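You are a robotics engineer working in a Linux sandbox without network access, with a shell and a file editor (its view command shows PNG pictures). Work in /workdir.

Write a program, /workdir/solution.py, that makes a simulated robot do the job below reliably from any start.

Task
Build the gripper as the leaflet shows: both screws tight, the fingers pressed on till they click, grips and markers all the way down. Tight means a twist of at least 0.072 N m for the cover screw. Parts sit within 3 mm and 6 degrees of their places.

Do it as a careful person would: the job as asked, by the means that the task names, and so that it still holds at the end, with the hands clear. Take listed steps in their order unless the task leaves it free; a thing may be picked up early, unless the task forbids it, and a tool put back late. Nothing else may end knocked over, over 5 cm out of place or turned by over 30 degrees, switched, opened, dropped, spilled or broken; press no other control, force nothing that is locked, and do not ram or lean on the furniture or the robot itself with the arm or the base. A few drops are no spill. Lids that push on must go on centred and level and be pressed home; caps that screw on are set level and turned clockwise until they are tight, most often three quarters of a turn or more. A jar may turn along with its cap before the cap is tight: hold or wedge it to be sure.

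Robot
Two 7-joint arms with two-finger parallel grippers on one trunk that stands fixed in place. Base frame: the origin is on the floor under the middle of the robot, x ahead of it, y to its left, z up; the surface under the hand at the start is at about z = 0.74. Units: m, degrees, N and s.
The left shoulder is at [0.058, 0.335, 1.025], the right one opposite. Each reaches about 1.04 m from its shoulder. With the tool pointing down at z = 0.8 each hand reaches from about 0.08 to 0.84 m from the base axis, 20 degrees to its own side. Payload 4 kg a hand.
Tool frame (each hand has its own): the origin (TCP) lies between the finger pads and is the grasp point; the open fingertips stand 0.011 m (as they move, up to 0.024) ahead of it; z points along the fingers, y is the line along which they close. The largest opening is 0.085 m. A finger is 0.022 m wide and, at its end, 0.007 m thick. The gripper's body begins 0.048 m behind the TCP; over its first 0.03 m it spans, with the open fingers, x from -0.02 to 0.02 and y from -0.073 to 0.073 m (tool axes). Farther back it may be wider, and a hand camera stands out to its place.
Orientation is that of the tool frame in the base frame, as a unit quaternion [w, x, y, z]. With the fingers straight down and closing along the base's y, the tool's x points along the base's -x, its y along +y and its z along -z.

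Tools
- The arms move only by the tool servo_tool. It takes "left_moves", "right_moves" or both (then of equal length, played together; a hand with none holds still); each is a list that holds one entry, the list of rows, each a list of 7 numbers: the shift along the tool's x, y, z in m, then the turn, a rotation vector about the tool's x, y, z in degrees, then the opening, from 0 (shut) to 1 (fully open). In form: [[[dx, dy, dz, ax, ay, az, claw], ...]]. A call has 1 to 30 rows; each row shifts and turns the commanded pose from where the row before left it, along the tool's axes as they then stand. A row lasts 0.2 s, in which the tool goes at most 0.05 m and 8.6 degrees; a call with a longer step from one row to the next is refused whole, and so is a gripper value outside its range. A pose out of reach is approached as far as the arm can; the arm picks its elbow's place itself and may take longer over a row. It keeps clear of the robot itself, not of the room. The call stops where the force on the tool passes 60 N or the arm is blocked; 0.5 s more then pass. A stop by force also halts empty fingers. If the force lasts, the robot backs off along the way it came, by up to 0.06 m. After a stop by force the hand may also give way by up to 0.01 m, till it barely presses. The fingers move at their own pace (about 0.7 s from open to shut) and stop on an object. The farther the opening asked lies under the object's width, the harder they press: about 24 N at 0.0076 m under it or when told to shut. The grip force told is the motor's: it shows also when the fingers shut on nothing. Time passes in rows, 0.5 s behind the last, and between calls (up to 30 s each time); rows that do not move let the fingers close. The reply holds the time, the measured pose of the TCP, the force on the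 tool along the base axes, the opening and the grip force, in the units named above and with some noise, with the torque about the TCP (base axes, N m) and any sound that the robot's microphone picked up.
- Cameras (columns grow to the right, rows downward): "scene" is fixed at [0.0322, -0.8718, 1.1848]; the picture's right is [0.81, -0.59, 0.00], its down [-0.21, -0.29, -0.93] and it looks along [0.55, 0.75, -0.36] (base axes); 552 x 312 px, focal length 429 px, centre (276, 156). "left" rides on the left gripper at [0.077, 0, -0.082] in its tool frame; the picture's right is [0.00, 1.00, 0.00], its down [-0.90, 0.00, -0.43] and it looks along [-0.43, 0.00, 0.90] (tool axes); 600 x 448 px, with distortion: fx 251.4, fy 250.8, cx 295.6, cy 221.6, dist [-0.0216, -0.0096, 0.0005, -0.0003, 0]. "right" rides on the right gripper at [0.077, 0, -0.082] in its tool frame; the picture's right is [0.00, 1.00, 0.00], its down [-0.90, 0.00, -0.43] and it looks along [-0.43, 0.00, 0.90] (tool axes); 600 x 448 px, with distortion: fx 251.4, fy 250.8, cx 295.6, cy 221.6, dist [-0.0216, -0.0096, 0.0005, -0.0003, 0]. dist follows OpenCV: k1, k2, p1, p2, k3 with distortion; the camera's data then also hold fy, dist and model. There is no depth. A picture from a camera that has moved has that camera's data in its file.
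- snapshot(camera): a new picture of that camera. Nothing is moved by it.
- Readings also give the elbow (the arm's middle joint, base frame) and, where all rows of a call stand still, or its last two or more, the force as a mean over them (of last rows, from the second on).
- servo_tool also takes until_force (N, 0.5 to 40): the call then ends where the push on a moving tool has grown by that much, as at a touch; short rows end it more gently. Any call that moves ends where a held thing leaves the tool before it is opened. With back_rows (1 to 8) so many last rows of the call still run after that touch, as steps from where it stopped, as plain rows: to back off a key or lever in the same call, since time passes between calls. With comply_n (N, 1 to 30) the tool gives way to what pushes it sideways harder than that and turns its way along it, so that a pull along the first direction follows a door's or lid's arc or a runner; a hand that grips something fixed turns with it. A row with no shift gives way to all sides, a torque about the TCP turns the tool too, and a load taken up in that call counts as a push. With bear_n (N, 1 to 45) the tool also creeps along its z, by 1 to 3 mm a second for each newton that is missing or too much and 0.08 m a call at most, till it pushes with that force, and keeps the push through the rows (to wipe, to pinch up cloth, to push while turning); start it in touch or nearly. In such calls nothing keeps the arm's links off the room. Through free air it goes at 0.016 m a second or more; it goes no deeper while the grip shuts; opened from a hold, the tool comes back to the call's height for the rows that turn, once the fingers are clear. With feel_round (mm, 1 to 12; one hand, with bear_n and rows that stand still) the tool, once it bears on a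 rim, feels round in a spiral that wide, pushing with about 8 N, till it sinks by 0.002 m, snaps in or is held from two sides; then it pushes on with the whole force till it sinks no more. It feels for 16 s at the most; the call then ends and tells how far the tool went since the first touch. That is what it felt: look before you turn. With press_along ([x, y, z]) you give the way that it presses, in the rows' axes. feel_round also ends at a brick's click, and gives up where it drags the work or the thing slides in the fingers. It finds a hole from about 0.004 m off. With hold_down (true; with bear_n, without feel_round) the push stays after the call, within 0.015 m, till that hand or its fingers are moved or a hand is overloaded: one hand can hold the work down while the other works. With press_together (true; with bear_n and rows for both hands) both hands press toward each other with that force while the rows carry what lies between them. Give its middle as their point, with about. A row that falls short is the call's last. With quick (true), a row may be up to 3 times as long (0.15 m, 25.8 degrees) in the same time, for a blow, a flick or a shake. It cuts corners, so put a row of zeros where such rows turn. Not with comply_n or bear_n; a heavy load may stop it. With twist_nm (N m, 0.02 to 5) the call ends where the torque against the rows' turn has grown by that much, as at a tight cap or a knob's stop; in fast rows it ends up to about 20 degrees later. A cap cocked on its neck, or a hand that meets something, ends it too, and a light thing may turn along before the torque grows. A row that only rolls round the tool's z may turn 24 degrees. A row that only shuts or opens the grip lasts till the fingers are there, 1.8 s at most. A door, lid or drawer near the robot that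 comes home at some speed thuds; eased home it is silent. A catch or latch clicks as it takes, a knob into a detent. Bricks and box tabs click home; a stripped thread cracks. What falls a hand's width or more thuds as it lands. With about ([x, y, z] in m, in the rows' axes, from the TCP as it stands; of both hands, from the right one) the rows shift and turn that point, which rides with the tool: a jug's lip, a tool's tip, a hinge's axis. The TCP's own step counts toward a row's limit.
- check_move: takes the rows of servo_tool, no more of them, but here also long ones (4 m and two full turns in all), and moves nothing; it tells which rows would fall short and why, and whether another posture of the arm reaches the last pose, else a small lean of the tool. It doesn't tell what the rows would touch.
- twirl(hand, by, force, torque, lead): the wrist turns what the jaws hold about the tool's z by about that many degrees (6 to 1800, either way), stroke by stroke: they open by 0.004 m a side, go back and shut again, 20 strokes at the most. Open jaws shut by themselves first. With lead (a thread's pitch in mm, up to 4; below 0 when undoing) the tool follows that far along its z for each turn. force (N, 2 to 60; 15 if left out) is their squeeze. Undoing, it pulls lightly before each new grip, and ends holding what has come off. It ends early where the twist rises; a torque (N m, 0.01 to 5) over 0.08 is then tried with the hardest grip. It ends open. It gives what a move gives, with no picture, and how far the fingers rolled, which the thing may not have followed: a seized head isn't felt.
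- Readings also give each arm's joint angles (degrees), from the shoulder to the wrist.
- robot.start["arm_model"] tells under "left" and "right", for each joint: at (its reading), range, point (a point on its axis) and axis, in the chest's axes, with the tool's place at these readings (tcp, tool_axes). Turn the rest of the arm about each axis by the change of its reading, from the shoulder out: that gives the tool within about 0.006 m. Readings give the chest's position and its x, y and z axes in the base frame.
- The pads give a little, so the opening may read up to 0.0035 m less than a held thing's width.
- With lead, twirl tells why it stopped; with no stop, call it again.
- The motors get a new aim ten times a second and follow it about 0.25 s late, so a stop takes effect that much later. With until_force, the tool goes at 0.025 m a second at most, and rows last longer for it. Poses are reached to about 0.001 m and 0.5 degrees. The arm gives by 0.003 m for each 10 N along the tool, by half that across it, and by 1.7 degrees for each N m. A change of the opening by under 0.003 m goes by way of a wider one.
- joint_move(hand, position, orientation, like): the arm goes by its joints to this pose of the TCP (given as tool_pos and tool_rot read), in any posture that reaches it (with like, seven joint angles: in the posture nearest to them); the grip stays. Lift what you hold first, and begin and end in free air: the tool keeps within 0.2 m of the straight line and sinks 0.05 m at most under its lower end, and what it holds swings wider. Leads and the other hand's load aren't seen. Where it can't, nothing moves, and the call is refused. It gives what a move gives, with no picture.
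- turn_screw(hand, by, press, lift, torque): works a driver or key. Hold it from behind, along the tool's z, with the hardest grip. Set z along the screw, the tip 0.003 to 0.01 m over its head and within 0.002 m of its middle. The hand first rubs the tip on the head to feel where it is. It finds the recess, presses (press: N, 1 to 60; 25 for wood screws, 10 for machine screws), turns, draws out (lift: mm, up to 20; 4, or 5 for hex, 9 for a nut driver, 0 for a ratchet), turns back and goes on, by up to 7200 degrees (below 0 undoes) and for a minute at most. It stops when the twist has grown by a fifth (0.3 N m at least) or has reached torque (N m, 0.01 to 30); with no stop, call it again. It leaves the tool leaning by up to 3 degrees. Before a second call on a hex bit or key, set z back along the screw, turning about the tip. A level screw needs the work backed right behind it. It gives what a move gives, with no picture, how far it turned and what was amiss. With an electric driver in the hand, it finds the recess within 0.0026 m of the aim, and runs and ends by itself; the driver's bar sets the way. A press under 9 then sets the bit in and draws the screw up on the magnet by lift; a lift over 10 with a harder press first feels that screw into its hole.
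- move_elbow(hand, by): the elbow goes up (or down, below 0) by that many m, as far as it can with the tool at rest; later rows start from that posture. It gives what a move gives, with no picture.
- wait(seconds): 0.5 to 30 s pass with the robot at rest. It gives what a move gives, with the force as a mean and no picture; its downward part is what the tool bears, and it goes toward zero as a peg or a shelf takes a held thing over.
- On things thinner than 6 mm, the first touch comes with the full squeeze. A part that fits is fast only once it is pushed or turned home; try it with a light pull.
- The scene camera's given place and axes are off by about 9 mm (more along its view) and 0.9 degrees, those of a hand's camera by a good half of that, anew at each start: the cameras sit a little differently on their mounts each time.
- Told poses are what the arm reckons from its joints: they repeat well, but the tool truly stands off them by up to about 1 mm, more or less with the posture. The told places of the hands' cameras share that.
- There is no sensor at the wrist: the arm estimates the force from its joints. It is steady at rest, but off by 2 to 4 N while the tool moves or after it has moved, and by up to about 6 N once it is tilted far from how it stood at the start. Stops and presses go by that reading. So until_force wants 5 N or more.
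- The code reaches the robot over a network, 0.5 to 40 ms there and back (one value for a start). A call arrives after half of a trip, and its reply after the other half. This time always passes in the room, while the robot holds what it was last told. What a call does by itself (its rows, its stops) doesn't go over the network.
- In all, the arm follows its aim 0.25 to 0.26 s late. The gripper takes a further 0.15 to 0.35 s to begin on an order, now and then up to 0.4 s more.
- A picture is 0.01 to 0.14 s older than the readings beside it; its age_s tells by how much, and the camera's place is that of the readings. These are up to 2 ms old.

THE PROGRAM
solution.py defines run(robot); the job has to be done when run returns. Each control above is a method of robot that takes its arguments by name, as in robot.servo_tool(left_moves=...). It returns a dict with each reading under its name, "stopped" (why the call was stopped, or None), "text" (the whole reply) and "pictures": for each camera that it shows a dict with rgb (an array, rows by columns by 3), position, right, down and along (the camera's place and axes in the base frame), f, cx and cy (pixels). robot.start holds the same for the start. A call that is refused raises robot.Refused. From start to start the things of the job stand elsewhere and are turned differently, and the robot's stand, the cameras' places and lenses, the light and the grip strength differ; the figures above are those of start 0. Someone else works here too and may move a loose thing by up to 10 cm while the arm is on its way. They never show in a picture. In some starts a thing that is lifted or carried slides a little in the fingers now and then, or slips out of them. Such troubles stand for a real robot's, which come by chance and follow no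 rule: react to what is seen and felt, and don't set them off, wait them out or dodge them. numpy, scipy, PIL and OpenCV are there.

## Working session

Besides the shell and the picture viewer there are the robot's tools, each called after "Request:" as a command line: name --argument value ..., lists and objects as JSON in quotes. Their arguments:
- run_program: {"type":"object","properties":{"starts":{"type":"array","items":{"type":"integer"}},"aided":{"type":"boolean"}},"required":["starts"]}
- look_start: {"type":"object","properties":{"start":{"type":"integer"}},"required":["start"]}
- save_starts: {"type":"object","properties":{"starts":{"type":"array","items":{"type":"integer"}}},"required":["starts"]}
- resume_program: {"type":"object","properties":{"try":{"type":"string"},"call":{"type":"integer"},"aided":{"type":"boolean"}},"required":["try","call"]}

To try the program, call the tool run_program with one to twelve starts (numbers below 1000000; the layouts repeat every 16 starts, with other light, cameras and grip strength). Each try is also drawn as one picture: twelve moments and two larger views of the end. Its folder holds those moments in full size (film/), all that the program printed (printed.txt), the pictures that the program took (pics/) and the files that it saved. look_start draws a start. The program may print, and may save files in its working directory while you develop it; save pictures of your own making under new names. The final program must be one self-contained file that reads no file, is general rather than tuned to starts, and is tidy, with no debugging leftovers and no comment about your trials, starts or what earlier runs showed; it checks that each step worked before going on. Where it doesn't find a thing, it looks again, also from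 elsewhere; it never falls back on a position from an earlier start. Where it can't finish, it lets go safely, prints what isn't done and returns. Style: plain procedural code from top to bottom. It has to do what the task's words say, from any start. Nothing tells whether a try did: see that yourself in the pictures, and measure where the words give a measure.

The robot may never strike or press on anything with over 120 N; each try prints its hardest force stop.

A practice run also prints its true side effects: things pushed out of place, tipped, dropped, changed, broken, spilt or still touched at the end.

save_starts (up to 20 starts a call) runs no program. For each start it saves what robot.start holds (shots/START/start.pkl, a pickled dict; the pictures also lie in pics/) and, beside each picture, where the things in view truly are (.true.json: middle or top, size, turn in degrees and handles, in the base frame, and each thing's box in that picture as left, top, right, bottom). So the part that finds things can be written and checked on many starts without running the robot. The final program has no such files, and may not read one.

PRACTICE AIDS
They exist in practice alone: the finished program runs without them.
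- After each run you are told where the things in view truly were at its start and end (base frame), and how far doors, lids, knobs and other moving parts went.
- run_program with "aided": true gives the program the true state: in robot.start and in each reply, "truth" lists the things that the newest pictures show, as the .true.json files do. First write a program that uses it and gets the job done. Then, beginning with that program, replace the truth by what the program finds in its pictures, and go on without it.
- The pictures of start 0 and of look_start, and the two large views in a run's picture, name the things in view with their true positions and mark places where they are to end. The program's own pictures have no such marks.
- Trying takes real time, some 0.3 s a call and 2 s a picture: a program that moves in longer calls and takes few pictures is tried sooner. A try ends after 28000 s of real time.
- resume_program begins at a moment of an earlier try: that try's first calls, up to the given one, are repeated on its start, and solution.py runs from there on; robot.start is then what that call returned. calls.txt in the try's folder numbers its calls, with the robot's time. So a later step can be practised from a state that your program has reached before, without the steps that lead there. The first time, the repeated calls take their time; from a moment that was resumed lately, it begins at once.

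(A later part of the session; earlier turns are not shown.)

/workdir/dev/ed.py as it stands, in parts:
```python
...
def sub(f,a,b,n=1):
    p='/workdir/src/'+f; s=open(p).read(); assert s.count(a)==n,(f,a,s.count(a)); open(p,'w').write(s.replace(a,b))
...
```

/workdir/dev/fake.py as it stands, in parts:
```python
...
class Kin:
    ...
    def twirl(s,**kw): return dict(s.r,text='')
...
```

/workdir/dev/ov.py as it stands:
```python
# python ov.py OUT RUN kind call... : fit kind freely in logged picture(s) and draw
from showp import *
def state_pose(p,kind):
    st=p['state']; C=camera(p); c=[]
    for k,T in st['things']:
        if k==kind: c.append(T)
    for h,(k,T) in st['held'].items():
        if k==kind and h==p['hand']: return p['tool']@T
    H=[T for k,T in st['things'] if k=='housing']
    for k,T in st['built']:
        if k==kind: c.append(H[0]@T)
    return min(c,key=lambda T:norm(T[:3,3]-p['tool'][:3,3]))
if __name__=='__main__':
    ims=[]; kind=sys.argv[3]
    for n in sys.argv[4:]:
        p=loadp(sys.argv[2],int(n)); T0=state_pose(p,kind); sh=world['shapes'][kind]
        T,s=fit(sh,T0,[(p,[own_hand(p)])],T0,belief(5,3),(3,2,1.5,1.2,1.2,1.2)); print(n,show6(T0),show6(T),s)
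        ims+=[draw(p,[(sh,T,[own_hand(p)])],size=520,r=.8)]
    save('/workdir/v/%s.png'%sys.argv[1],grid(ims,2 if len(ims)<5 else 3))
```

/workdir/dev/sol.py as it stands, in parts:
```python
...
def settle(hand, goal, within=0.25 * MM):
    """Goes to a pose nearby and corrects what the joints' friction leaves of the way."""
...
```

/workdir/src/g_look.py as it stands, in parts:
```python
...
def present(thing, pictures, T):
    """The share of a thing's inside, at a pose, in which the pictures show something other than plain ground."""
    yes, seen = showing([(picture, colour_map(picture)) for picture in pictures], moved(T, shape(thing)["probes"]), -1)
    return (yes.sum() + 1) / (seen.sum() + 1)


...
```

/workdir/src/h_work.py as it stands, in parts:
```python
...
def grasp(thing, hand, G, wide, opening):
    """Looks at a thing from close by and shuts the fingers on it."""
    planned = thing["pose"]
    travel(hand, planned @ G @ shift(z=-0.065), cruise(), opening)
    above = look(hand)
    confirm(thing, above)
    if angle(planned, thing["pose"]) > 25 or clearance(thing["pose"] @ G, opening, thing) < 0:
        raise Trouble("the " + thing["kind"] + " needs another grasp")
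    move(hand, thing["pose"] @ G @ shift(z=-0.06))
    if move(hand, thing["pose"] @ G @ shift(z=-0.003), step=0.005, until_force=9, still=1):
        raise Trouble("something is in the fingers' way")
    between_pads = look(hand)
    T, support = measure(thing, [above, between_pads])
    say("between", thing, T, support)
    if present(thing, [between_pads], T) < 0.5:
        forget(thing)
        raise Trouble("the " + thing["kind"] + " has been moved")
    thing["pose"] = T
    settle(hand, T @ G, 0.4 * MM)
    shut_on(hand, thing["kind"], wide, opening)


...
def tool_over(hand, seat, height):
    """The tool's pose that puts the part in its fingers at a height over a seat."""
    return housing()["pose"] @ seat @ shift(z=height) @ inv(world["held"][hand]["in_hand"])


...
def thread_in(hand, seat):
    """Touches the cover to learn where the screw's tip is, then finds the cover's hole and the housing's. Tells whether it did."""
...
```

```bash
cd /workdir; cat src/g_look.py; cat dev/h_base.py dev/h_res.py dev/fake.py dev/lg.sh dev/ed.py
```

```text
# ---------------------------------------------------------------- keeping track of things

def known(kind):
    return [thing for thing in world["things"] + world["built"] + list(world["held"].values()) if thing and thing["kind"] == kind]


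def loose(kind):
    return [thing for thing in world["things"] if thing["kind"] == kind]


def forget(thing):
    world["things"] = apart(world["things"], thing)
    world["last_seen"][thing["kind"]] = thing["pose"]


def doubt(thing):
    """Forgets a thing, and notes that it is not worth going there for it again."""
    forget(thing)
    world["doubts"].append((thing["kind"], middle(thing)))


def present(thing, pictures, T):
    """The share of a thing's inside, at a pose, in which the pictures show something other than plain ground."""
    yes, seen = showing([(picture, colour_map(picture)) for picture in pictures], moved(T, shape(thing)["probes"]), -1)
    return (yes.sum() + 1) / (seen.sum() + 1)


def candidates(kind, pictures, low, high, fallen):
    """What find gives, rated lower where a close look has found nothing before."""
    found = find(kind, pictures, low, high, rests_of(kind) if fallen else [np.eye(4)])
    for thing in found:
        thing["rating"] -= 0.15 * sum(was == kind and norm(spot - middle(thing)) < 0.008 for was, spot in world["doubts"])
    return sorted(found, key=lambda thing: -thing["rating"])


def take_stock(pictures, low, high, fallen=()):
    """Forgets the things that the pictures show to be gone, and finds the missing ones in a patch of the table."""
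    for thing in world["things"]:
        if thing["kind"] != "leaflet" and present(thing, pictures, thing["pose"]) < 0.45:
            forget(thing)
    for kind, (count, _, _) in KINDS.items():
        missing = count - len(known(kind))
        if missing > 0:
            found = candidates(kind, pictures, low, high, kind in fallen)
            say("found", kind, [(round(thing["rating"], 2), np.round(middle(thing), 3), round(lean(thing["rest"]))) for thing in found[:3]])
            world["things"] += [thing for thing in found if thing["rating"] > 0.33][:missing]


def sweep(aside=0.0):
    """Pictures of the whole table."""
    pictures, row = [], [(0.42, 0.94, 0), (0.57, 0.94, 0), (0.70, 0.96, 12)]
    for hand, lanes in (("right", (-0.38, -0.12)), ("left", (0.36, 0.12))):
        park(other(hand))
        for y, stops in zip(lanes, (row, row[::-1])):
            for x, z, tilt in stops:
                goals = [(abs(yaw) / 30, tool_down((x - aside, y + aside, z), yaw, tilt)) for yaw in (0, -15, 15, -30, 30)]
                travel(hand, handiest(hand, goals, z), z, FULL_WIDTH)
                pictures.append(look(hand))
    return pictures


def survey():
    pictures = sweep()
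    for hand in HANDS:
        say("cal", calibrate(hand, [picture for picture in pictures if picture["hand"] == hand]))
    take_stock(pictures, *BENCH)
    map_ground(pictures)


def look_round(spot):
    """Close pictures of the table round a spot."""
    hand = min(HANDS, key=lambda hand: norm(spot - shoulder(hand)) + bool(world["held"][hand]))
    park(other(hand))
    pictures = []
    for dx, dy in ((0.03, 0.06), (0.03, -0.06), (-0.05, -0.05), (-0.05, 0.05)):
        goals = []
        for yaw, tilt, up in itertools.product((0, -30, 30, -60, 60, 180), (0, 20, 40), (0.095, 0.13, 0.17)):
            T = shift(spot[0] + dx, spot[1] + dy, world["table"]) @ tool_down((0, 0, 0), bearing(hand, spot) + yaw, tilt) @ shift(z=-up)
            if in_reach(hand, T) and T[2, 3] > world["table"] + 0.085 and clearance(T, FULL_WIDTH) > 0.02:
                goals.append((abs(yaw) / 60 + tilt / 30 + up * 15, T))
        try:
            travel(hand, handiest(hand, goals, cruise()), cruise(), None if world["held"][hand] else FULL_WIDTH)
            pictures.append(look(hand))
        except Trouble:
            continue
    return pictures


def search(kind):
    """Looks for a part where it was last, then wherever something like it shows on the whole table."""
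    spots = [world["last_seen"].pop(kind)[:3, 3]] if kind in world["last_seen"] else []
    for aside in (0.04, -0.03, None):
        for spot in spots:
            take_stock(look_round(spot), spot[:2] - 0.15, spot[:2] + 0.15, [kind])
            if loose(kind):
                return
        if aside:
            spots = [middle(thing) for thing in candidates(kind, sweep(aside), *BENCH, True)[:3]]
    raise Trouble("no " + kind + " is to be seen")


def slid_over(picture, thing, span):
    """The poses, the best first, at which a thing fits a picture when it is slid and turned a little on the table."""
    found, centre = [], middle(thing)
    hiding = screens(picture, centre, thing)
    for yaw in (0, -7, 7, -14, 14):
        if abs(yaw) < 180 / KINDS[thing["kind"]][1]:
            T = shift(*centre) @ turn("z", yaw) @ shift(*-centre) @ thing["pose"]
            match, step = slide(picture, shape(thing), T, hiding, span)
            found.append((-match, shift(*on_level(picture, project(picture, centre) + step, centre[2])[0] - centre) @ T))
    return [T for _, T in sorted(found, key=lambda option: option[0])]


def bar_contrast(picture, T):
    """How much darker a marker's top is along the place of its bar than beside it."""
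    lines = moved(T, np.array([ring([(x, y) for y in (-3, -1, 1, 3)], 18.1) for x in (-2.03, -4.07, 0.5)]))
    return sample(smooth(picture), project(picture, lines)).mean((1, 2)) @ [-2, 1, 1]


def confirm(thing, picture):
    """Measures a thing in a close picture, or forgets it if it isn't there."""
    fits = [measure(thing, [picture], T) for T in [thing["pose"]] + slid_over(picture, thing, 14)[:2]]
    T, support = max(fits, key=lambda result: result[1])
    if thing["kind"] == "marker" and lean(T) < 30:
        T, support = measure(thing, [picture], max((T @ turn("z", a) for a in (0, 90, 180, 270)), key=lambda S: bar_contrast(picture, S)))
    say("confirm", thing, T, support)
    if support < 0.38 or present(thing, [picture], T) < 0.6:
        doubt(thing)
        raise Trouble("the " + thing["kind"] + " is not where it was")
    thing["pose"] = T


def best_fit(fits, expected):
    """Of several (pose, support) results the best; those far from the expected pose have to be better to count."""
    return max(fits, key=lambda result: result[1] - 12 * norm(result[0][:3, 3] - expected[:3, 3]))


def check_hold(hand, picture, slack=(0.3, 0.2, 2.5)):
    """Measures how the part lies in the fingers. It may have slid down the pads, and a screw swings between them."""
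    thing = world["held"][hand]
    thing["pose"] = expected = picture["tool"] @ thing["in_hand"]
    pads, swings = picture["tool"] @ shift(z=0.02), thing["kind"] == "screw"
    views = [(picture, screens(picture, pads[:3, 3], thing))]
    sureness = belief(slack, 4 if swings else (0.3, 0.8, 0.4), inv(expected) @ pads)
    starts = [shift(z=-slid * slack[2] * MM) @ pads @ turn("y", a) @ inv(pads) @ expected
              for slid in range(4) for a in ((0, -7, 7) if swings else (0,))]
    T, support = best_fit([fit(shape(thing), T, views, expected, sureness) for T in starts], expected)
    say("hold", thing, T, support, picture["tool"])
    thing["in_hand"] = inv(picture["tool"]) @ T


def assembled(parts):
    return merged([(world["shapes"]["shell"], np.eye(4))] + [(shape(part), part["seat"]) for part in parts])


def rebuild():
    """Makes one shape of the housing and what is fitted to it."""
    world["shapes"]["housing"] = assembled(world["built"])


def check_work(pictures):
    """Measures where the housing stands."""
    work = housing()
    if len(pictures) == 1:
        confirm(work, pictures[0])
    views = [(picture, screens(picture, middle(work), work)) for picture in pictures]
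    T, support = fit(shape(work), work["pose"], views, level(work, work["pose"]), belief([20, 20, 1], [0.15, 0.15, 20]))
    say("work", work, T, support)
    work["pose"] = T


def upright(T):
    return shift(*T[:3, 3]) @ turn("z", heading(T))


def in_line(T):
    """A pose on the housing's long axis and square to it, as near as can be to the given one."""
    return shift(T[0, 3], 0, T[2, 3]) @ turn("z", 180 * round(heading(T) / 180))


def fit_fitted(parts, pictures, expected, steps, sureness):
    """The pose on the housing of the first of several parts that move as one, and the share of their edges found."""
    work = housing()
    model = merged([(shape(part), inv(parts[0]["seat"]) @ part["seat"]) for part in parts])
    others = assembled(apart(world["built"], *parts))["hull"], work["pose"]
    views = [(picture, screens(picture, middle(work), work) + [others]) for picture in pictures]
    expected, steps = work["pose"] @ expected, np.array(steps) @ work["pose"][:3, :3].T
    match = edge_match(views, model, expected, steps)
    peaks = [k for k in np.argsort(-match) if len(steps) < 4 or match[k] == match[max(0, k - 1):k + 2].max()][:3]
    T, support = best_fit([fit(model, shift(*steps[k]) @ expected, views, expected, sureness) for k in peaks], expected)
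    return inv(work["pose"]) @ T, support


def check_train(root, pictures):
    """Measures a part in the housing again, along with all that rides on it. A rack may have slid."""
    parts = [part for part in world["built"] if part["root"] == root]
    was, slides = parts[0]["seat"], parts[0]["kind"] == "rack"
    steps = [(x * MM, 0, 0) for x in (np.arange(-12, 12.1, 0.75) if slides and len(pictures) <= len(parts) else [0])]
    T, support = fit_fitted(parts, pictures, in_line(was), steps, belief([5 if slides else 1, 0.3, 0.15], [0.3, 0.3, 0.5]))
    say("parent", dict(parts[0], pose=was), T, support)
    if support > 0.25:
        for part in parts:
            part["seat"] = upright(T) @ inv(was) @ part["seat"]
        rebuild()
import pickle,sys,time,os,traceback,resource
NAMES={'gripper housing':'housing','servo':'servo','pinion':'pinion','jaw rack':'rack','slotted cover':'cover','finger grip':'grip','finger marker':'marker','cover screw':'screw','gripper finger':'finger'}
CALLS=[0]; TRUTH={}; LOGF=open('log.txt','a'); NOTE=[]
def out(*a): print(CALLS[0],*a,file=LOGF,flush=True)
def f6(T): return ' '.join('%.2f'%v for v in np.r_[T[:3,3]*1e3,Rotation.from_matrix(T[:3,:3]).as_rotvec(degrees=True)])
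def say(tag,*a):
    if a and isinstance(a[0],dict):
        thing,T,sup=a[:3]; F=a[3] if len(a)>3 else None
        d=inv(thing['pose'])@T if F is None else inv(F)@T@inv(thing['pose'])@F
        if F is not None: d[:3,3]=(inv(F)@T)[:3,3]-(inv(F)@thing['pose'])[:3,3]
        out(tag,thing['kind'],'sup %.2f'%sup,'d',f6(d),'| at',f6(T if F is None else inv(F)@T))
    elif tag in('entry','down','felt','pressed'):
        hand,seat=a; out(tag,f6(inv(housing()['pose']@seat)@tool(hand)@world['held'][hand]['in_hand']),'F',world['reading'][hand+'_contact_force'])
    elif tag=='TROUBLE':
        out(tag,a[0],'@',' '.join(f.name for f in traceback.extract_tb(sys.exc_info()[2]))); NOTE.append('%d %s'%(CALLS[0],a[0]))
    else: out(tag,*[np.round(v,4) if isinstance(v,(float,np.ndarray)) else v for v in a])
class Spy:
    def __init__(s,robot): s.robot=robot; s.start=robot.start; s.Refused=robot.Refused
    def __getattr__(s,name):
        def call(**kw):
            r=getattr(s.robot,name)(**kw); CALLS[0]+=1
            if 'truth' in r: TRUTH['now']=r['truth']
            for l in r.get('text','').split('\n'):
                if l and not l.startswith(('left_','right_','t:','chest','truth','stopped: None','left joints allow','right joints allow')) and name!='snapshot': out('   >',l[:250])
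            return r
        return call
_look=look
def look(hand):
    p=_look(hand); os.makedirs('p',exist_ok=True)
    st=dict(things=[(t['kind'],t['pose']) for t in world['things']],built=[(t['kind'],t['seat']) for t in world['built']],held={h:(t['kind'],t['in_hand']) for h,t in world['held'].items() if t},mount=dict(world['mount']),table=world['table'])
    pickle.dump(dict(p,state=st,truth=TRUTH.get('now')),open('p/%04d.pkl'%CALLS[0],'wb')); return p
def checkpoint(tag):
    pickle.dump({k:v for k,v in world.items() if k not in ('robot','shapes')}|{'calls':CALLS[0],'results':RESULTS},open('ck_%04d.pkl'%CALLS[0],'wb'))
    out('=========',tag,'t',world['reading']['t'],'cpu %.0f'%time.process_time(),'MB',resource.getrusage(0).ru_maxrss//1024)
_insist=insist
RESULTS=[]; SKIP=[]
def insist(step,*args,**kw):
    if SKIP: RESULTS.append(SKIP.pop(0)); return RESULTS[-1]
    checkpoint(step.__name__+' '+(args[0] if args and isinstance(args[0],str) else ''))
    RESULTS.append(_insist(step,*args,**kw)); return RESULTS[-1]
def restore(robot,path):
    world.update(pickle.load(open(path,'rb'))); CALLS[0]=world.pop('calls'); SKIP[:]=world.pop('results',world['built']); world['robot']=robot
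    world['shapes']=make_shapes(); world['shapes']['shell']=world['shapes']['housing']; rebuild()
_run=run
def run(robot):
    try: _run(Spy(robot))
    except Exception: out(traceback.format_exc()); print(traceback.format_exc()[-600:])
    out('END t',world['reading']['t'],'cpu %.0f'%time.process_time())
    print('built',len(world['built']),'calls',CALLS[0],'t %.0f'%world['reading']['t'],'troubles',len(NOTE),NOTE[:3])
RES=open('/workdir/dev/res.txt').read().strip()
def setup(robot): restore(robot,RES)
def survey(): pass
from dbg import *
import traceback
class Kin:
    class Refused(Exception): pass
    def __init__(s,st): s.start=st; s.r=dict(st); s.r['text']=''; s.r['stopped']=None; s.t=0; s.wide=0; s.T={}
    def put(s,h,T):
        q=Rotation.from_matrix(T[:3,:3]).as_quat(); s.r[h+'_tool_rot']=[q[3],*q[:3]]; s.r[h+'_tool_pos']=T[:3,3]
    def servo_tool(s,**kw):
        h='left' if 'left_moves' in kw else 'right'; rows=kw[h+'_moves'][0]; T=tool(h); path=[]; assert 1<=len(rows)<=30
        for r in rows:
            assert norm(np.array(r[:3]))<=.05 and (norm(np.array(r[3:6]))<=8.6 or (norm(np.array(r[:5]))<1e-6 and abs(r[5])<=24)),r
            T=T@twist(np.array(r[:6])*np.repeat([1,np.pi/180],3)); path.append(T)
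        q,aw=follow(h,joints(h),path)
        if aw==np.inf: print('   fake: awkward inf',h,q.round())
        s.r[h+'_joint angles']=q; s.put(h,T); s.t+=.2*len(rows)+.5
        s.r[h+'_gripper_width']=max(rows[-1][6]*FULL_WIDTH,s.wide if rows[-1][6]==0 and not world['held'][h] else world['held'][h]['wide'] if world['held'][h] else 0)
        s.r['text']='heard: snap' if 'until_force' in kw else ''; s.r['t']=s.t
        return dict(s.r)
    def move_elbow(s,hand,by):
        q=joints(hand); T0=tool(hand)
        for _ in range(200):
            T,axes,points=forward(hand,q); J=np.r_[np.cross(axes,T[:3,3]-points).T,axes.T]; n=np.linalg.svd(J)[2][-1]
            z=lambda q:forward(hand,q)[2][3,2]
            n=n*np.sign(z(q+n)-z(q-n)); q2=follow(hand,q+2*n,[T0])[0]
            if z(q2)<=z(q)+1e-5 or (np.abs(q2)>world['arm'][hand]['range'][:,1]-2).any(): break
            q=q2
        s.r[hand+'_joint angles']=q; s.t+=1.5; return dict(s.r,text='')
    def twirl(s,**kw): return dict(s.r,text='')
def say(tag,*a):
    if tag=='TROUBLE': a=(a[0],' '.join(f.name for f in traceback.extract_tb(sys.exc_info()[2]))[7:]); assert sum(o[:2]=='T:' for o in OUT)<2
    if tag in('plan','TROUBLE','brace','recover') and not(tag=='plan' and a[1]<3 and not a[2][2]): OUT.append(tag[0]+':'+(' '.join([a[0][:4],'%.1f'%a[1],a[2][0][0]+('%d'%a[2][2] if a[2][2] else '') if a[2] else '-']) if tag=='plan' else str(a)))
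    if tag=='set_down': OUT.append('SET %s %s'%(a[0]['kind'],np.round(a[1][:2,3],2)))
sol.say=say
_shut=sol.shut_on
def shut_on(hand,kind,wide,opening): world['robot'].wide=wide; _shut(hand,kind,wide,opening)
sol.shut_on=shut_on
_grasp=sol.grasp
def grasp(thing,hand,G,wide,opening):
    world['robot'].wide=wide
    if lean(thing['pose']@G,DOWN)>8: OUT.append('tilt%d'%lean(thing['pose']@G,DOWN))
    _grasp(thing,hand,G,wide,opening)
sol.grasp=grasp; sol.look=lambda h:None
for n in 'confirm check_hold check_work check_parent survey'.split(): setattr(sol,n,lambda *a:None)
sol.measure=lambda th,*a:(th['pose'],1); sol.fit_fitted=lambda *a:(np.eye(4),1)
if __name__=='__main__':
  for s in map(int,sys.argv[1:]):
    OUT=[]; d=pickle.load(open(glob.glob(f'/workdir/runs/0[01][90]_start{s}/survey.pkl')[0],'rb')); k=Kin(d['start']); setup(k); del d
    world['things']=pickle.load(open(f'found{s}.pkl','rb')); world['flat']=pickle.load(open(f'site{s}.pkl','rb'))[0]; t0=time.time()
    try: build()
    except Exception as e: OUT.append('FAILED '+repr(e)+' '.join(f.name for f in traceback.extract_tb(e.__traceback__)))
    print(s,'%.0fs sim %.0f'%(time.time()-t0,k.t),'|'.join(OUT),flush=True)
#!/bin/bash
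# lg.sh RUN FROM TO [filter]
awk -v a=$2 -v b=$3 '$1>=a && $1<=b' /workdir/runs/$1*/log.txt | sed -e 's/the force on the tool changed by as much as was asked.*/FORCE/' -e 's/np.float64//g; s/array//g' | grep -Ev "${4:-^$}" | cut -c1-${5:-170}
import re
def sub(f,a,b,n=1):
    p='/workdir/src/'+f; s=open(p).read(); assert s.count(a)==n,(f,a,s.count(a)); open(p,'w').write(s.replace(a,b))
def func(f,name,new):
    """replace a whole top-level def (with its trailing blank lines); new='' deletes"""
    p='/workdir/src/'+f; s=open(p).read()
    m=re.search(r'^def %s\(.*?(?=^\S|\Z)'%name,s,re.S|re.M) 
    i=s.index('def %s('%name); assert i==0 or s[i-1]=='\n'
    j=s.index('\n',i)+1
    m=re.search(r'^\S',s[j:],re.M); k=j+m.start() if m else len(s)
    body=new.strip('\n')
    open(p,'w').write(s[:i]+(body+('\n\n\n' if m else '\n') if body else '')+s[k:])
```

```bash
cd /workdir/dev; python - <<'E'
from ed import *
sub('g_look.py','if support < 0.38 or present','if support < (0.2 if thing["kind"] == "screw" else 0.38) or present')
sub('h_work.py','present(thing, [between_pads], T) < 0.5','present(thing, [between_pads], T) < 0.28')
s=open('fake.py').read()
s=s.replace("check_parent survey","check_train centre_jaw survey").replace("sol.fit_fitted=lambda *a:(np.eye(4),1)","sol.fit_fitted=lambda p,pi,e,*a:(e,1); sol.present=lambda *a:1\ndef thread_in(h,seat): settle(h,tool_over(h,seat,0)); return True\nsol.thread_in=thread_in")
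s=s.replace("def twirl(s,**kw): return dict(s.r,text='')","def twirl(s,**kw): return dict(s.r,text='torque asked for')")
open('fake.py','w').write(s)
E
cd ..; python build.py h_base; cd dev; (timeout 500 python fake.py 0 1 2 3 4 5 6 7 > o1.txt 2>&1 &  timeout 500 python fake.py 8 9 10 11 12 13 14 15 > o2.txt 2>&1; wait); cut -c1-600 o1.txt o2.txt
```

```text
1827 lines
0 30s sim 306 SET housing [ 0.33 -0.03]|p:rack inf -|tilt44|SET rack [0.34 0.16]|b:('right', 0, 45, 'down')|T:("the fingers do not get round the screw's head", 'screw_down')|b:('right', 0, 45, 'down')|T:("the fingers do not get round the screw's head", 'screw_down')|b:('right', 0, 45, 'down')|FAILED AssertionError()<module> build insist say
1 30s sim 291 SET housing [ 0.39 -0.02]|p:pini inf -|tilt13|SET pinion [0.36 0.13]|b:('right', 0, 35, 'down')|T:("the fingers do not get round the screw's head", 'screw_down')|b:('right', 180, 45, 'down')|T:("the fingers do not get round the screw's head", 'screw_down')|b:('right', 180, 45, 'down')|FAILED AssertionError()<module> build insist say
2 24s sim 269 SET housing [ 0.36 -0.13]|b:('right', 0, 55, 'down')|T:("the fingers do not get round the screw's head", 'screw_down')|b:('right', 180, 45, 'down')|T:("the fingers do not get round the screw's head", 'screw_down')|b:('right', 0, 55, 'down')|FAILED AssertionError()<module> build insist say
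3 23s sim 272 SET housing [ 0.33 -0.07]|b:('right', 0, 55, 'down')|T:("the fingers do not get round the screw's head", 'screw_down')|b:('right', 180, 35, 'down')|T:("the fingers do not get round the screw's head", 'screw_down')|b:('right', 0, 55, 'down')|FAILED AssertionError()<module> build insist say
4 24s sim 276 SET housing [0.38 0.05]|b:('right', 0, 35, 'down')|T:("the fingers do not get round the screw's head", 'screw_down')|b:('right', 0, 35, 'down')|T:("the fingers do not get round the screw's head", 'screw_down')|b:('right', 0, 35, 'down')|FAILED AssertionError()<module> build insist say
5 29s sim 317 SET housing [0.39 0.02]|p:pini inf -|tilt15|SET pinion [ 0.34 -0.13]|p:rack inf -|tilt16|SET rack [ 0.35 -0.16]|b:('right', 180, 35, 'down')|T:("the fingers do not get round the screw's head", 'screw_down')|b:('right', 180, 35, 'down')|T:("the fingers do not get round the screw's head", 'screw_down')|b:('right', 180, 35, 'down')|FAILED AssertionError()<module> build insist say
6 26s sim 274 SET housing [0.51 0.  ]|b:('right', 180, 45, 'down')|T:("the fingers do not get round the screw's head", 'screw_down')|b:('right', 180, 45, 'down')|T:("the fingers do not get round the screw's head", 'screw_down')|b:('right', 180, 45, 'down')|FAILED AssertionError()<module> build insist say
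7 23s sim 295 SET housing [ 0.34 -0.05]|b:('right', 0, 55, 'down')|T:("the fingers do not get round the screw's head", 'screw_down')|b:('right', 0, 55, 'down')|T:("the fingers do not get round the screw's head", 'screw_down')|b:('right', 180, 35, 'down')|FAILED AssertionError()<module> build insist say
8 23s sim 278 SET housing [ 0.37 -0.09]|b:('right', 0, 45, 'down')|T:("the fingers do not get round the screw's head", 'screw_down')|b:('right', 180, 55, 'down')|T:("the fingers do not get round the screw's head", 'screw_down')|b:('right', 180, 55, 'down')|FAILED AssertionError()<module> build insist say
9 24s sim 272 SET housing [0.38 0.04]|p:scre 3.0 r15|tilt15|b:('right', 180, 35, 'down')|T:("the fingers do not get round the screw's head", 'screw_down')|b:('right', 180, 35, 'down')|T:("the fingers do not get round the screw's head", 'screw_down')|b:('right', 180, 35, 'down')|FAILED AssertionError()<module> build insist say
10 26s sim 270 SET housing [ 0.39 -0.03]|p:scre 3.9 r15|tilt14|b:('right', 0, 45, 'down')|T:("the fingers do not get round the screw's head", 'screw_down')|b:('right', 0, 45, 'down')|T:("the fingers do not get round the screw's head", 'screw_down')|b:('right', 0, 45, 'down')|FAILED AssertionError()<module> build insist say
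11 27s sim 295 SET housing [0.39 0.01]|p:cove inf -|tilt15|SET cover [0.34 0.21]|b:('right', 180, 35, 'down')|T:("the fingers do not get round the screw's head", 'screw_down')|b:('right', 180, 35, 'down')|T:("the fingers do not get round the screw's head", 'screw_down')|b:('right', 180, 35, 'down')|FAILED AssertionError()<module> build insist say
12 23s sim 274 SET housing [ 0.39 -0.01]|b:('right', 180, 35, 'down')|T:("the fingers do not get round the screw's head", 'screw_down')|b:('right', 0, 45, 'down')|T:("the fingers do not get round the screw's head", 'screw_down')|b:('right', 0, 55, 'down')|FAILED AssertionError()<module> build insist say
13 25s sim 273 SET housing [ 0.37 -0.03]|p:scre 3.1 r15|tilt14|b:('right', 180, 35, 'down')|T:("the fingers do not get round the screw's head", 'screw_down')|b:('right', 0, 45, 'down')|T:("the fingers do not get round the screw's head", 'screw_down')|b:('right', 0, 55, 'down')|FAILED AssertionError()<module> build insist say
14 24s sim 264 SET housing [ 0.39 -0.01]|b:('right', 180, 35, 'down')|T:("the fingers do not get round the screw's head", 'screw_down')|b:('right', 0, 45, 'down')|T:("the fingers do not get round the screw's head", 'screw_down')|b:('right', 0, 55, 'down')|FAILED AssertionError()<module> build insist say
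15 21s sim 281 SET housing [0.35 0.13]|p:serv inf -|tilt15|SET servo [ 0.36 -0.09]|p:rack inf -|tilt15|SET rack [ 0.33 -0.09]|b:('right', 0, 45, 'down')|T:("the fingers do not get round the screw's head", 'screw_down')|T:('the arm cannot get there', 'screw_down brace park handiest')|FAILED AssertionError()<module> build insist say
```

Request:
run_program --starts '[5,6]' --aided true

```text
start 5: the program ran to its end; ended at 576 s after 392 calls; force stops 0; side effects: none; picture: runs/042_start5/film.png
truly, at the start (base frame, m): gripper housing middle [0.562, -0.163, 0.766], turned 90.0 degrees; servo middle [0.46, -0.266, 0.76], turned -67.0 degrees; pinion middle [0.794, -0.154, 0.745], turned -44.0 degrees; jaw rack middle [0.833, 0.216, 0.756], turned -105.0 degrees; jaw rack middle [0.714, -0.188, 0.757], turned 168.0 degrees; slotted cover middle [0.591, 0.109, 0.744], turned 140.0 degrees; finger grip middle [0.607, 0.235, 0.75], turned -17.0 degrees; finger marker middle [0.687, -0.358, 0.749], turned 128.0 degrees; finger grip middle [0.635, -0.089, 0.752], turned -2.0 degrees; finger marker middle [0.681, -0.136, 0.749], turned 86.0 degrees; cover screw middle [0.387, -0.254, 0.748], turned -20.0 degrees; cover screw middle [0.5, -0.394, 0.75], turned -107.0 degrees; gripper finger middle [0.705, -0.016, 0.767], turned 74.0 degrees; gripper finger middle [0.447, -0.127, 0.765], turned -158.0 degrees
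truly, at the end (base frame, m): gripper housing middle [0.39, 0.019, 0.764], turned 90.0 degrees; servo middle [0.39, 0.019, 0.768], turned -90.0 degrees; pinion middle [0.391, 0.019, 0.785], turned -115.0 degrees; jaw rack middle [0.385, 0.027, 0.797], turned -91.0 degrees; jaw rack middle [0.396, 0.012, 0.797], turned 89.0 degrees; slotted cover middle [0.39, 0.019, 0.795], turned 89.0 degrees; finger grip middle [0.607, 0.235, 0.75], turned -17.0 degrees; finger marker middle [0.687, -0.358, 0.749], turned 128.0 degrees; finger grip middle [0.635, -0.089, 0.752], turned -2.0 degrees; finger marker middle [0.681, -0.136, 0.749], turned 86.0 degrees; cover screw middle [0.391, 0.079, 0.797], turned -17.0 degrees; gripper finger middle [0.705, -0.016, 0.767], turned 74.0 degrees; gripper finger middle [0.447, -0.127, 0.765], turned -158.0 degrees; rover battery middle [0.559, -0.63, 0.753], turned -90.0 degrees; cross screwdriver middle [0.718, -0.434, 0.755], turned 166.0 degrees; rover deck middle [0.699, -0.605, 0.748], turned -90.0 degrees
Not finished: the fingers did not close on the screw
built 6 calls 392 t 576 troubles 7 ['298 the screw does not go in', '314 the fingers did not close on the screw', '328 the fingers did not close on the screw']

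start 6: the program ran to its end; ended at 1353 s after 772 calls; force stops 0; side effects: none; picture: runs/042_start6/film.png
truly, at the start (base frame, m): gripper housing middle [0.586, -0.069, 0.766], turned -175.0 degrees; servo middle [0.617, 0.064, 0.762], turned -55.0 degrees; pinion middle [0.717, -0.276, 0.745], turned 20.0 degrees; jaw rack middle [0.565, -0.181, 0.757], turned 2.0 degrees; jaw rack middle [0.425, -0.255, 0.756], turned -169.0 degrees; slotted cover middle [0.363, 0.082, 0.742], turned -151.0 degrees; finger grip middle [0.364, -0.015, 0.75], turned -33.0 degrees; finger marker middle [0.526, -0.239, 0.749], turned -144.0 degrees; finger grip middle [0.511, -0.138, 0.752], turned -25.0 degrees; finger marker middle [0.671, -0.181, 0.749], turned 44.0 degrees; cover screw middle [0.602, -0.367, 0.75], turned -3.0 degrees; gripper finger middle [0.427, -0.102, 0.765], turned 157.0 degrees; gripper finger middle [0.722, -0.149, 0.767], turned -14.0 degrees; cross screwdriver middle [0.668, -0.429, 0.755], turned -167.0 degrees
truly, at the end (base frame, m): gripper housing middle [0.513, -0.003, 0.766], turned -89.0 degrees; servo middle [0.513, -0.003, 0.77], turned -89.0 degrees; jaw rack middle [0.508, 0.004, 0.799], turned -89.0 degrees; jaw rack middle [0.52, -0.011, 0.799], turned 91.0 degrees; slotted cover middle [0.513, -0.003, 0.797], turned -88.0 degrees; finger grip middle [0.514, -0.037, 0.85], turned -89.0 degrees; finger marker middle [0.513, 0.053, 0.825], turned 91.0 degrees; finger grip middle [0.513, 0.03, 0.85], turned -89.0 degrees; finger marker middle [0.515, -0.06, 0.825], turned 91.0 degrees; cover screw middle [0.512, 0.057, 0.795], turned -93.0 degrees; cover screw middle [0.514, -0.063, 0.795], turned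 -67.0 degrees; gripper finger middle [0.514, -0.05, 0.829], turned 91.0 degrees; gripper finger middle [0.513, 0.043, 0.829], turned -89.0 degrees; rover battery middle [0.509, -0.63, 0.753], turned -90.0 degrees; cross screwdriver middle [0.668, -0.429, 0.755], turned -167.0 degrees; rover deck middle [0.649, -0.605, 0.748], turned -90.0 degrees
built 13 calls 772 t 1353 troubles 3 ['166 the fingers did not close on the rack', '170 the rack is not where it was', '735 the marker needs another grasp']
```

```bash
cd /workdir; dev/lg.sh 042_start5 215 392 'confirm hou|work|parent' 190 | head -150
```

```text
221 width 0.058 0.058 32.8
224 hold cover sup 0.91 d 0.20 0.04 -0.01 -0.04 -0.36 -0.05 | at -0.08 0.04 21.58 0.09 179.64 -0.07
227 hold cover sup 0.91 d 0.02 -0.01 0.03 -0.08 -0.08 -0.03 | at -0.06 0.03 21.61 0.13 179.57 -0.19
230 entry 0.17 0.20 25.07 -0.00 -0.09 -0.10 F [1.0, 0.5, -0.3]
231    > stopped in row 25 (right hand): FORCE
231 down -0.69 -0.39 0.37 -0.00 0.07 -0.10 F [-0.2, 0.6, 2.9]
237 inspect cover sup 0.90 d -0.19 -0.26 0.06 0.15 0.20 -0.01 | at -0.19 -0.26 52.76 0.15 0.20 -0.01
237 ========= add screw t 347.5 cpu 142 MB 293
237 plan screw 0.9481 ('right', (0.0089, 0.030899999999999997), 0)
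239 confirm screw sup 0.58 d 1.03 -0.74 -0.41 0.44 -0.29 -2.27 | at 386.74 -254.46 738.99 0.29 0.09 -6.30
242 between screw sup 0.55 d -0.09 -0.28 0.19 -0.68 0.96 -0.57 | at 386.62 -254.73 739.18 -0.34 1.08 -6.86
249 width 0.0086 0.0089 33.2
252 hold screw sup 0.74 d -2.61 -0.55 2.97 1.37 -6.99 0.01 | at -2.84 -0.55 41.70 -123.06 123.03 -6.01
255 hold screw sup 0.67 d 2.10 -0.09 1.03 0.27 5.23 0.12 | at -0.74 -0.64 42.73 -125.66 125.54 -0.09
257 down 0.09 -0.63 8.73 0.00 -0.21 -0.00 F [0.2, 0.2, 4.7]
258 hold screw sup 0.56 d -0.16 -0.10 -0.01 0.53 0.30 -0.04 | at -0.81 -0.65 39.76 -125.49 125.47 0.83
262 entry 0.55 0.09 13.50 -0.14 -0.42 0.05 F [0.6, 1.1, 0.0]
263 down -0.05 0.10 0.30 -0.14 -0.42 0.05 F [-1.4, -0.2, 4.3]
265 ========= add screw t 390.3 cpu 151 MB 293
265 plan screw 1.154 ('right', (0.0089, 0.030899999999999997), 0)
267 confirm screw sup 0.65 d 0.35 -0.34 -0.81 0.45 0.56 -16.72 | at 499.76 -394.29 738.97 0.19 0.53 -15.27
270 between screw sup 0.57 d -0.18 0.31 0.06 0.79 0.06 0.55 | at 499.66 -393.94 739.03 0.98 0.48 -14.73
273 width 0.0094 0.0089 32.8
276 hold screw sup 0.73 d -2.01 -0.88 2.27 2.46 -5.68 -0.00 | at -1.79 -0.88 40.94 -123.28 123.28 -3.28
279 hold screw sup 0.72 d -0.17 0.34 0.22 -0.91 -0.42 -0.11 | at -1.96 -0.54 41.16 -123.44 123.56 -4.73
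281 down -0.60 0.22 7.46 0.15 0.02 -0.08 F [0.4, 2.1, 2.6]
284 hold screw sup 0.71 d -0.80 -0.10 -0.62 0.30 -2.16 -0.03 | at -2.76 -0.64 40.54 -122.15 122.30 -6.67
287 hold screw sup 0.77 d 0.71 0.07 0.22 -0.15 1.95 -0.01 | at -2.05 -0.57 40.76 -123.21 123.42 -4.79
289 down -0.51 0.28 7.38 -0.15 0.20 0.01 F [-0.5, -0.3, 3.4]
292 hold screw sup 0.60 d -1.98 0.06 -0.15 -0.21 -5.52 -0.24 | at -4.03 -0.51 40.62 -120.21 120.74 -10.74
295 hold screw sup 0.65 d -0.04 -0.37 4.37 0.83 -0.26 0.16 | at -4.07 -0.88 44.99 -119.77 120.13 -10.08
297 down 0.03 0.18 6.35 -0.05 -0.28 0.16 F [1.6, -0.8, 0.7]
298 TROUBLE the screw does not go in @ insist add
301 hold screw sup 0.61 d -2.81 0.29 0.44 -0.54 -6.22 -0.60 | at -6.88 -0.59 45.43 -116.15 117.35 -16.87
303 set_down screw sup 0.00 d 0.00 0.00 -4.40 -0.07 -0.10 -0.00 | at 349.49 -119.77 734.60 -0.07 -0.10 0.03
305 plan screw 1.0698 ('right', (0.0089, 0.030899999999999997), 0)
307 confirm screw sup 0.59 d -1.03 4.45 0.10 -0.98 0.19 16.46 | at 348.45 -115.32 739.10 -0.98 0.19 16.50
310 between screw sup 0.48 d 0.05 0.45 -0.49 1.06 0.16 1.30 | at 348.37 -114.89 738.61 0.05 0.51 17.79
313 width 0.0 0.0089 26.4
314 TROUBLE the fingers did not close on the screw @ insist add fetch pick grasp shut_on
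316 plan screw 1.0119 ('right', (0.0089, 0.030899999999999997), 0)
318 confirm screw sup 0.51 d 0.23 -0.11 0.46 -0.62 -1.13 0.48 | at 348.63 -114.93 739.07 -0.38 -0.71 18.27
321 between screw sup 0.47 d 0.07 0.14 -0.52 -0.44 -0.67 2.14 | at 348.65 -114.77 738.54 -0.73 -1.44 20.42
327 width 0.0 0.0089 26.2
328 TROUBLE the fingers did not close on the screw @ insist add fetch pick grasp shut_on
330 plan screw 1.0198 ('right', (0.0089, 0.030899999999999997), 0)
332 confirm screw sup 0.63 d 1.22 3.78 0.53 0.44 2.14 -7.63 | at 348.46 -110.80 739.04 -0.57 0.71 12.77
335 between screw sup 0.50 d 0.05 -0.37 -0.30 -1.33 0.07 -3.66 | at 348.59 -111.15 738.74 -1.93 0.62 9.12
337 width 0.0 0.0089 26.9
338 TROUBLE the fingers did not close on the screw @ insist add fetch pick grasp shut_on
340 plan screw 0.9619 ('right', (0.0089, 0.030899999999999997), 0)
342 confirm screw sup 0.58 d 0.92 0.66 0.42 1.10 -1.90 -3.06 | at 349.40 -110.35 739.12 -0.70 -1.24 6.08
345 between screw sup 0.41 d -0.00 -0.05 -0.56 -0.50 -0.02 0.46 | at 349.41 -110.40 738.56 -1.20 -1.29 6.53
352 width 0.0 0.0089 26.4
353 TROUBLE the fingers did not close on the screw @ insist add fetch pick grasp shut_on
355 plan screw 0.9543 ('right', (0.0089, 0.030899999999999997), 0)
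357 confirm screw sup 0.46 d 0.22 0.49 0.42 1.29 -0.70 -0.44 | at 349.56 -109.88 738.98 0.13 -1.92 6.12
360 between screw sup 0.38 d 0.10 0.18 -0.27 0.30 -0.02 -0.21 | at 349.65 -109.68 738.71 0.43 -1.92 5.91
362 width 0.0 0.0089 26.3
363 TROUBLE the fingers did not close on the screw @ insist add fetch pick grasp shut_on
365 plan screw 0.9527 ('right', (0.0089, 0.030899999999999997), 0)
367 confirm screw sup 0.67 d -1.47 -0.41 0.31 -0.57 0.51 -21.95 | at 348.22 -110.24 738.96 0.20 -1.33 -16.04
370 between screw sup 0.44 d 0.04 0.04 -0.32 0.06 -0.32 8.03 | at 348.29 -110.21 738.65 0.12 -1.66 -8.02
377 width 0.0 0.0089 27.1
378 TROUBLE the fingers did not close on the screw @ insist add fetch pick grasp shut_on
380 plan screw 0.9523 ('right', (0.0089, 0.030899999999999997), 0)
382 confirm screw sup 0.49 d -0.22 -0.50 0.41 -0.81 -0.15 -1.04 | at 347.98 -110.68 739.05 -0.68 -1.75 -9.07
385 between screw sup 0.40 d 0.18 -0.68 0.26 -1.26 -1.25 -5.98 | at 348.05 -111.38 739.32 -1.95 -2.93 -15.06
388 width 0.0 0.0089 26.9
392 END t 576.4 cpu 187
```

View /workdir/runs/042_start5/film.png

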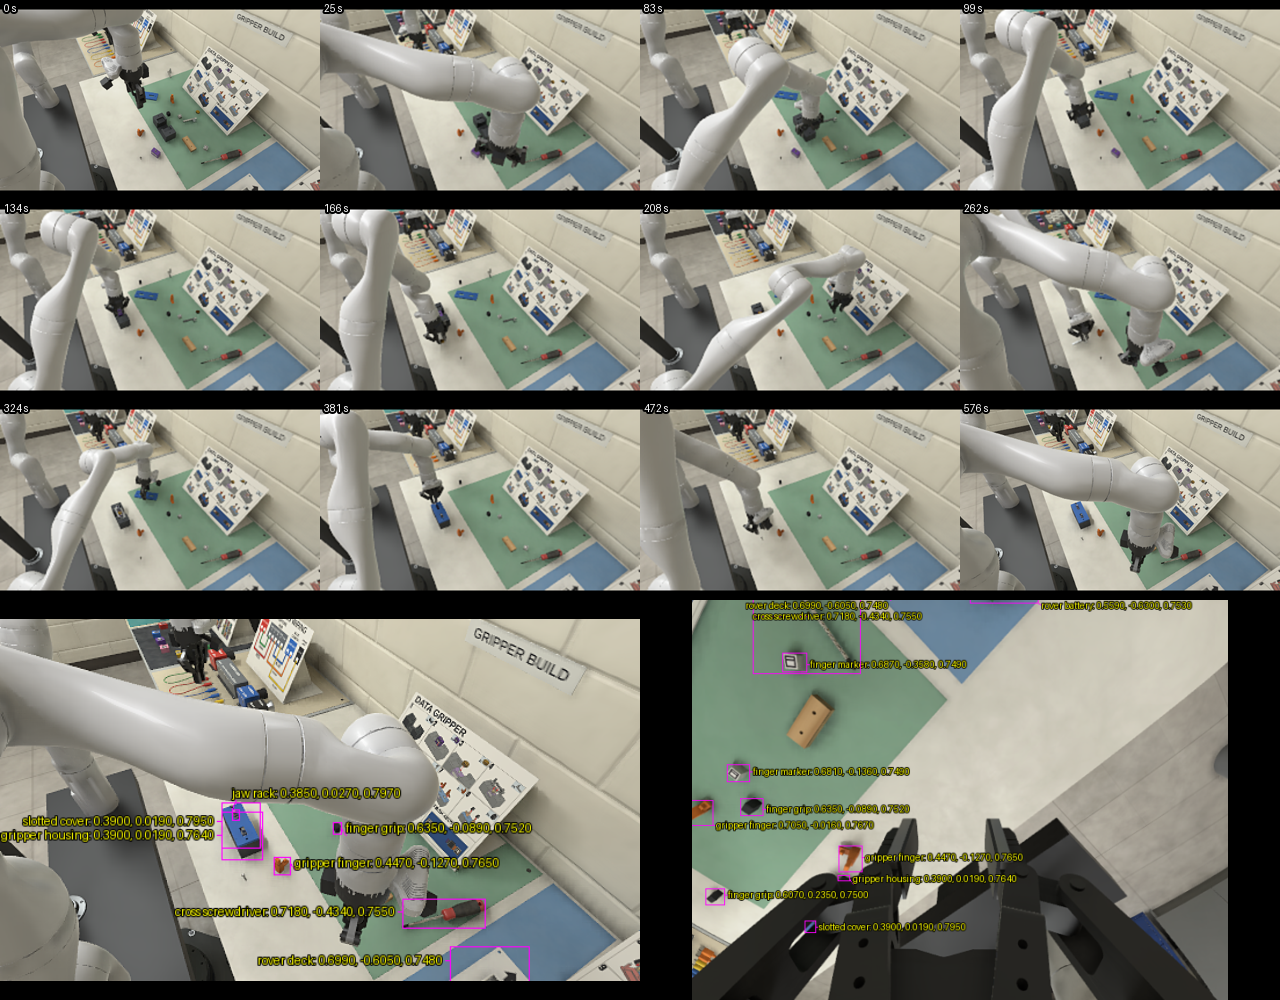

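```bash
cd /workdir; ls -la --time-style=full-iso runs/042_start5/ck_* runs/042_start6/ck_* runs/042_start*/film.png | awk '{print $7,$9}' | cut -c1-8,19-; cat dev/tr.py; cat dev/vb.py; dev/lg.sh 042_start6 160 172; dev/lg.sh 042_start6 200 480 'confirm hou|work|parent|completed|stopped in' 150 | grep -A22 'add screw' | head -70
```

```text
19:54:44 runs/042_start5/ck_0028.pkl
19:56:30 runs/042_start5/ck_0080.pkl
19:57:49 runs/042_start5/ck_0128.pkl
19:58:37 runs/042_start5/ck_0156.pkl
20:00:11 runs/042_start5/ck_0207.pkl
20:01:09 runs/042_start5/ck_0237.pkl
20:02:16 runs/042_start5/ck_0265.pkl
00:00:00 runs/042_start5/film.png
19:55:09 runs/042_start6/ck_0029.pkl
19:57:34 runs/042_start6/ck_0095.pkl
19:58:33 runs/042_start6/ck_0127.pkl
19:59:25 runs/042_start6/ck_0153.pkl
20:01:46 runs/042_start6/ck_0214.pkl
20:02:38 runs/042_start6/ck_0240.pkl
20:08:00 runs/042_start6/ck_0392.pkl
20:09:07 runs/042_start6/ck_0417.pkl
20:22:08 runs/042_start6/ck_0488.pkl
20:36:14 runs/042_start6/ck_0561.pkl
20:37:30 runs/042_start6/ck_0595.pkl
20:39:12 runs/042_start6/ck_0637.pkl
20:40:25 runs/042_start6/ck_0669.pkl
20:41:27 runs/042_start6/ck_0697.pkl
20:43:33 runs/042_start6/ck_0733.pkl
00:00:00 runs/042_start6/film.png
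import pickle,sys,glob,numpy as np
run,name,a,b=sys.argv[1],sys.argv[2],int(sys.argv[3]),int(sys.argv[4]); last=None
for f in sorted(glob.glob('/workdir/runs/%s/p/*.pkl'%run)):
    n=int(f[-8:-4])
    if a<=n<=b:
        tr=pickle.load(open(f,'rb'))['truth'] or []
        H=[t for t in tr if 'housing' in t['name']]
        if not H: continue
        H=H[0]; c,s=np.cos(np.radians(H['yaw'])),np.sin(np.radians(H['yaw'])); row=[]
        for t in tr:
            if name in t['name'] and 'driver' not in t['name']:
                d=(np.array(t['centre'])-H['centre'])*1e3
                if abs(d[:2]).max()<90: row.append((round(c*d[0]+s*d[1]),round(-s*d[0]+c*d[1]),round((t['foot_top_z'][1]-H['foot_top_z'][0])*1e3),t['yaw'],t['tilt']))
        if row!=last: print(n,H['centre'],H['yaw'],row)
        last=row
# python vb.py OUT RUN kind[:index] half call... : zoom on a built (or held/loose) part as the state had it, edges drawn; plain copy beside
from ov import *
def load_state(run,n):
    p=loadp(run,n); st=p['state']; world['table']=st['table']; world['shapes']=make_shapes(); world['shapes']['shell']=world['shapes']['housing']
    world['things']=[dict(kind=k,pose=T,rest=np.eye(4)) for k,T in st['things']]; world['built']=[dict(kind=k,seat=T,root=i) for i,(k,T) in enumerate(st['built'])]
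    world['held']={h:None for h in HANDS}; rebuild(); return p
if __name__=='__main__':
    ims=[]; kind,_,idx=sys.argv[3].partition(':'); half=float(sys.argv[4])
    for n in sys.argv[5:]:
        p=load_state(sys.argv[2],int(n))
        if idx:
            part=[b for b in world['built'] if b['kind']==kind][int(idx)]; T=housing()['pose']@part['seat']
            scr=screens(p,T[:3,3],housing())+[(assembled(apart(world['built'],part))['hull'],housing()['pose'])]
        else: T=state_pose(p,kind); scr=[own_hand(p)]
        sh=world['shapes'][kind]; c=project(p,moved(T,[0,0,sh['corners'][:,2].max()*.75]))
        ims+=[draw(p,[(sh,T,scr)],half=half,c=c,size=400,r=.8),draw(p,[(sh,shift(9,9,9),scr)],half=half,c=c,size=400)]
    save('/workdir/v/%s.png'%sys.argv[1],grid(ims,4))
165 width 0.0 0.0091 33.1
166 TROUBLE the fingers did not close on the rack @ insist add fetch pick grasp shut_on
168 plan rack 0.7738 ('right', (0.0091, 0.0311), 0)
170 confirm rack sup 0.14 d -10.46 -15.96 -1.10 0.98 -0.51 7.60 | at 527.08 -192.74 738.89 0.88 -0.42 9.48
170 TROUBLE the rack is not where it was @ insist add fetch pick grasp confirm
240 ========= add screw t 378.3 cpu 182 MB 293
240 plan screw 1.2692 ('right', (0.0089, 0.030899999999999997), 0)
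243 confirm screw sup 0.52 d -0.66 -2.45 0.33 -1.14 0.58 0.77 | at 601.50 -368.05 738.82 -1.01 0.23 -2.81
246 between screw sup 0.61 d 0.25 0.20 0.08 0.77 -0.62 4.51 | at 601.76 -367.86 738.89 -0.25 -0.37 1.70
251 width 0.0088 0.0089 40.7
254 hold screw sup 0.66 d 0.24 0.63 -0.13 -2.25 0.68 0.05 | at 0.30 0.63 38.49 126.54 126.63 -3.49
257 hold screw sup 0.71 d 0.44 0.05 0.07 -0.56 1.31 -0.08 | at 0.74 0.68 38.56 126.95 126.91 -5.57
259 down -0.19 1.06 11.24 0.07 -0.03 -0.33 F [-0.9, 0.0, 4.5]
260 hold screw sup 0.65 d 2.15 0.16 -0.30 -0.59 5.32 0.01 | at 2.88 0.82 37.81 -124.80 -125.04 11.95
267 entry -0.27 -0.34 13.58 -0.12 0.36 -0.16 F [0.6, 0.6, -2.0]
268 down 0.04 0.97 11.77 0.04 0.36 -0.17 F [0.5, 0.8, -1.2]
271 entry -0.59 -0.58 13.36 -0.03 -0.21 -0.05 F [-0.5, 0.2, -1.2]
272 down 0.25 -0.03 4.06 -0.03 -0.21 -0.05 F [-0.6, -0.7, 0.6]
279 entry 0.25 -0.48 5.86 -0.03 -0.21 -0.05 F [-0.2, 0.4, -1.4]
280 down 0.65 0.41 3.96 -0.03 -0.21 -0.05 F [-1.1, 1.1, 0.2]
287 entry -0.11 -0.83 5.96 0.04 -0.13 -0.14 F [0.1, 0.4, -1.0]
288 down 0.42 0.33 3.86 0.05 -0.13 -0.06 F [0.2, -0.1, 0.3]
291 entry 0.47 0.27 5.27 0.05 0.36 -0.09 F [-0.2, 0.7, 0.4]
292 down 0.41 0.47 3.67 0.05 0.36 -0.09 F [-0.9, 1.5, 0.4]
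299 entry -0.05 0.32 6.25 0.13 -0.21 -0.05 F [0.2, 1.5, -0.1]
300 down 0.91 0.58 3.75 0.13 -0.21 -0.05 F [-0.9, 0.3, -1.0]
307 entry 0.35 -0.38 5.86 -0.03 -0.21 -0.05 F [0.3, 0.5, -0.2]
308 down 0.77 0.21 3.95 0.13 -0.21 -0.05 F [1.0, 0.0, 1.5]
--
392 ========= add screw t 559.3 cpu 194 MB 293
392 plan screw 1.1524 ('right', (0.0089, 0.030899999999999997), 0)
394 confirm screw sup 0.41 d -1.43 -0.18 -0.69 -2.15 -2.09 -5.18 | at 679.55 -282.44 738.84 -1.81 -0.50 -0.30
397 between screw sup 0.32 d -0.06 -0.43 -0.55 -1.50 0.51 -1.62 | at 679.50 -282.88 738.30 -3.30 -0.01 -1.94
402 width 0.0088 0.0089 41.5
405 hold screw sup 0.60 d -0.64 0.32 0.32 -0.94 -1.99 -0.07 | at -1.09 0.32 38.61 125.90 125.74 1.13
408 hold screw sup 0.60 d -0.55 0.34 -0.09 -1.10 -1.64 -0.02 | at -1.64 0.67 38.53 124.53 124.36 1.71
410 down 0.06 -0.25 10.33 -0.03 -0.23 0.32 F [-2.9, -0.5, 3.4]
411 hold screw sup 0.63 d -0.25 0.38 -0.11 -1.17 -2.76 0.07 | at -1.80 0.99 37.05 122.49 122.44 3.39
414 entry 0.18 -0.20 13.66 -0.18 0.03 0.27 F [-1.4, -0.2, -1.4]
415 down 0.19 0.58 1.06 -0.18 0.03 0.27 F [-0.7, -1.0, 1.9]
417 ========= screw_down  t 596.7 cpu 201 MB 293
418 brace right 0 55 down
424 width 0.058 0.058 40.9
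435 touch -0.0006
474    > fingers rolled: 1.0
474    > strokes: 2
474    > stopped: the twist at the wrist rose to the torque asked for
```

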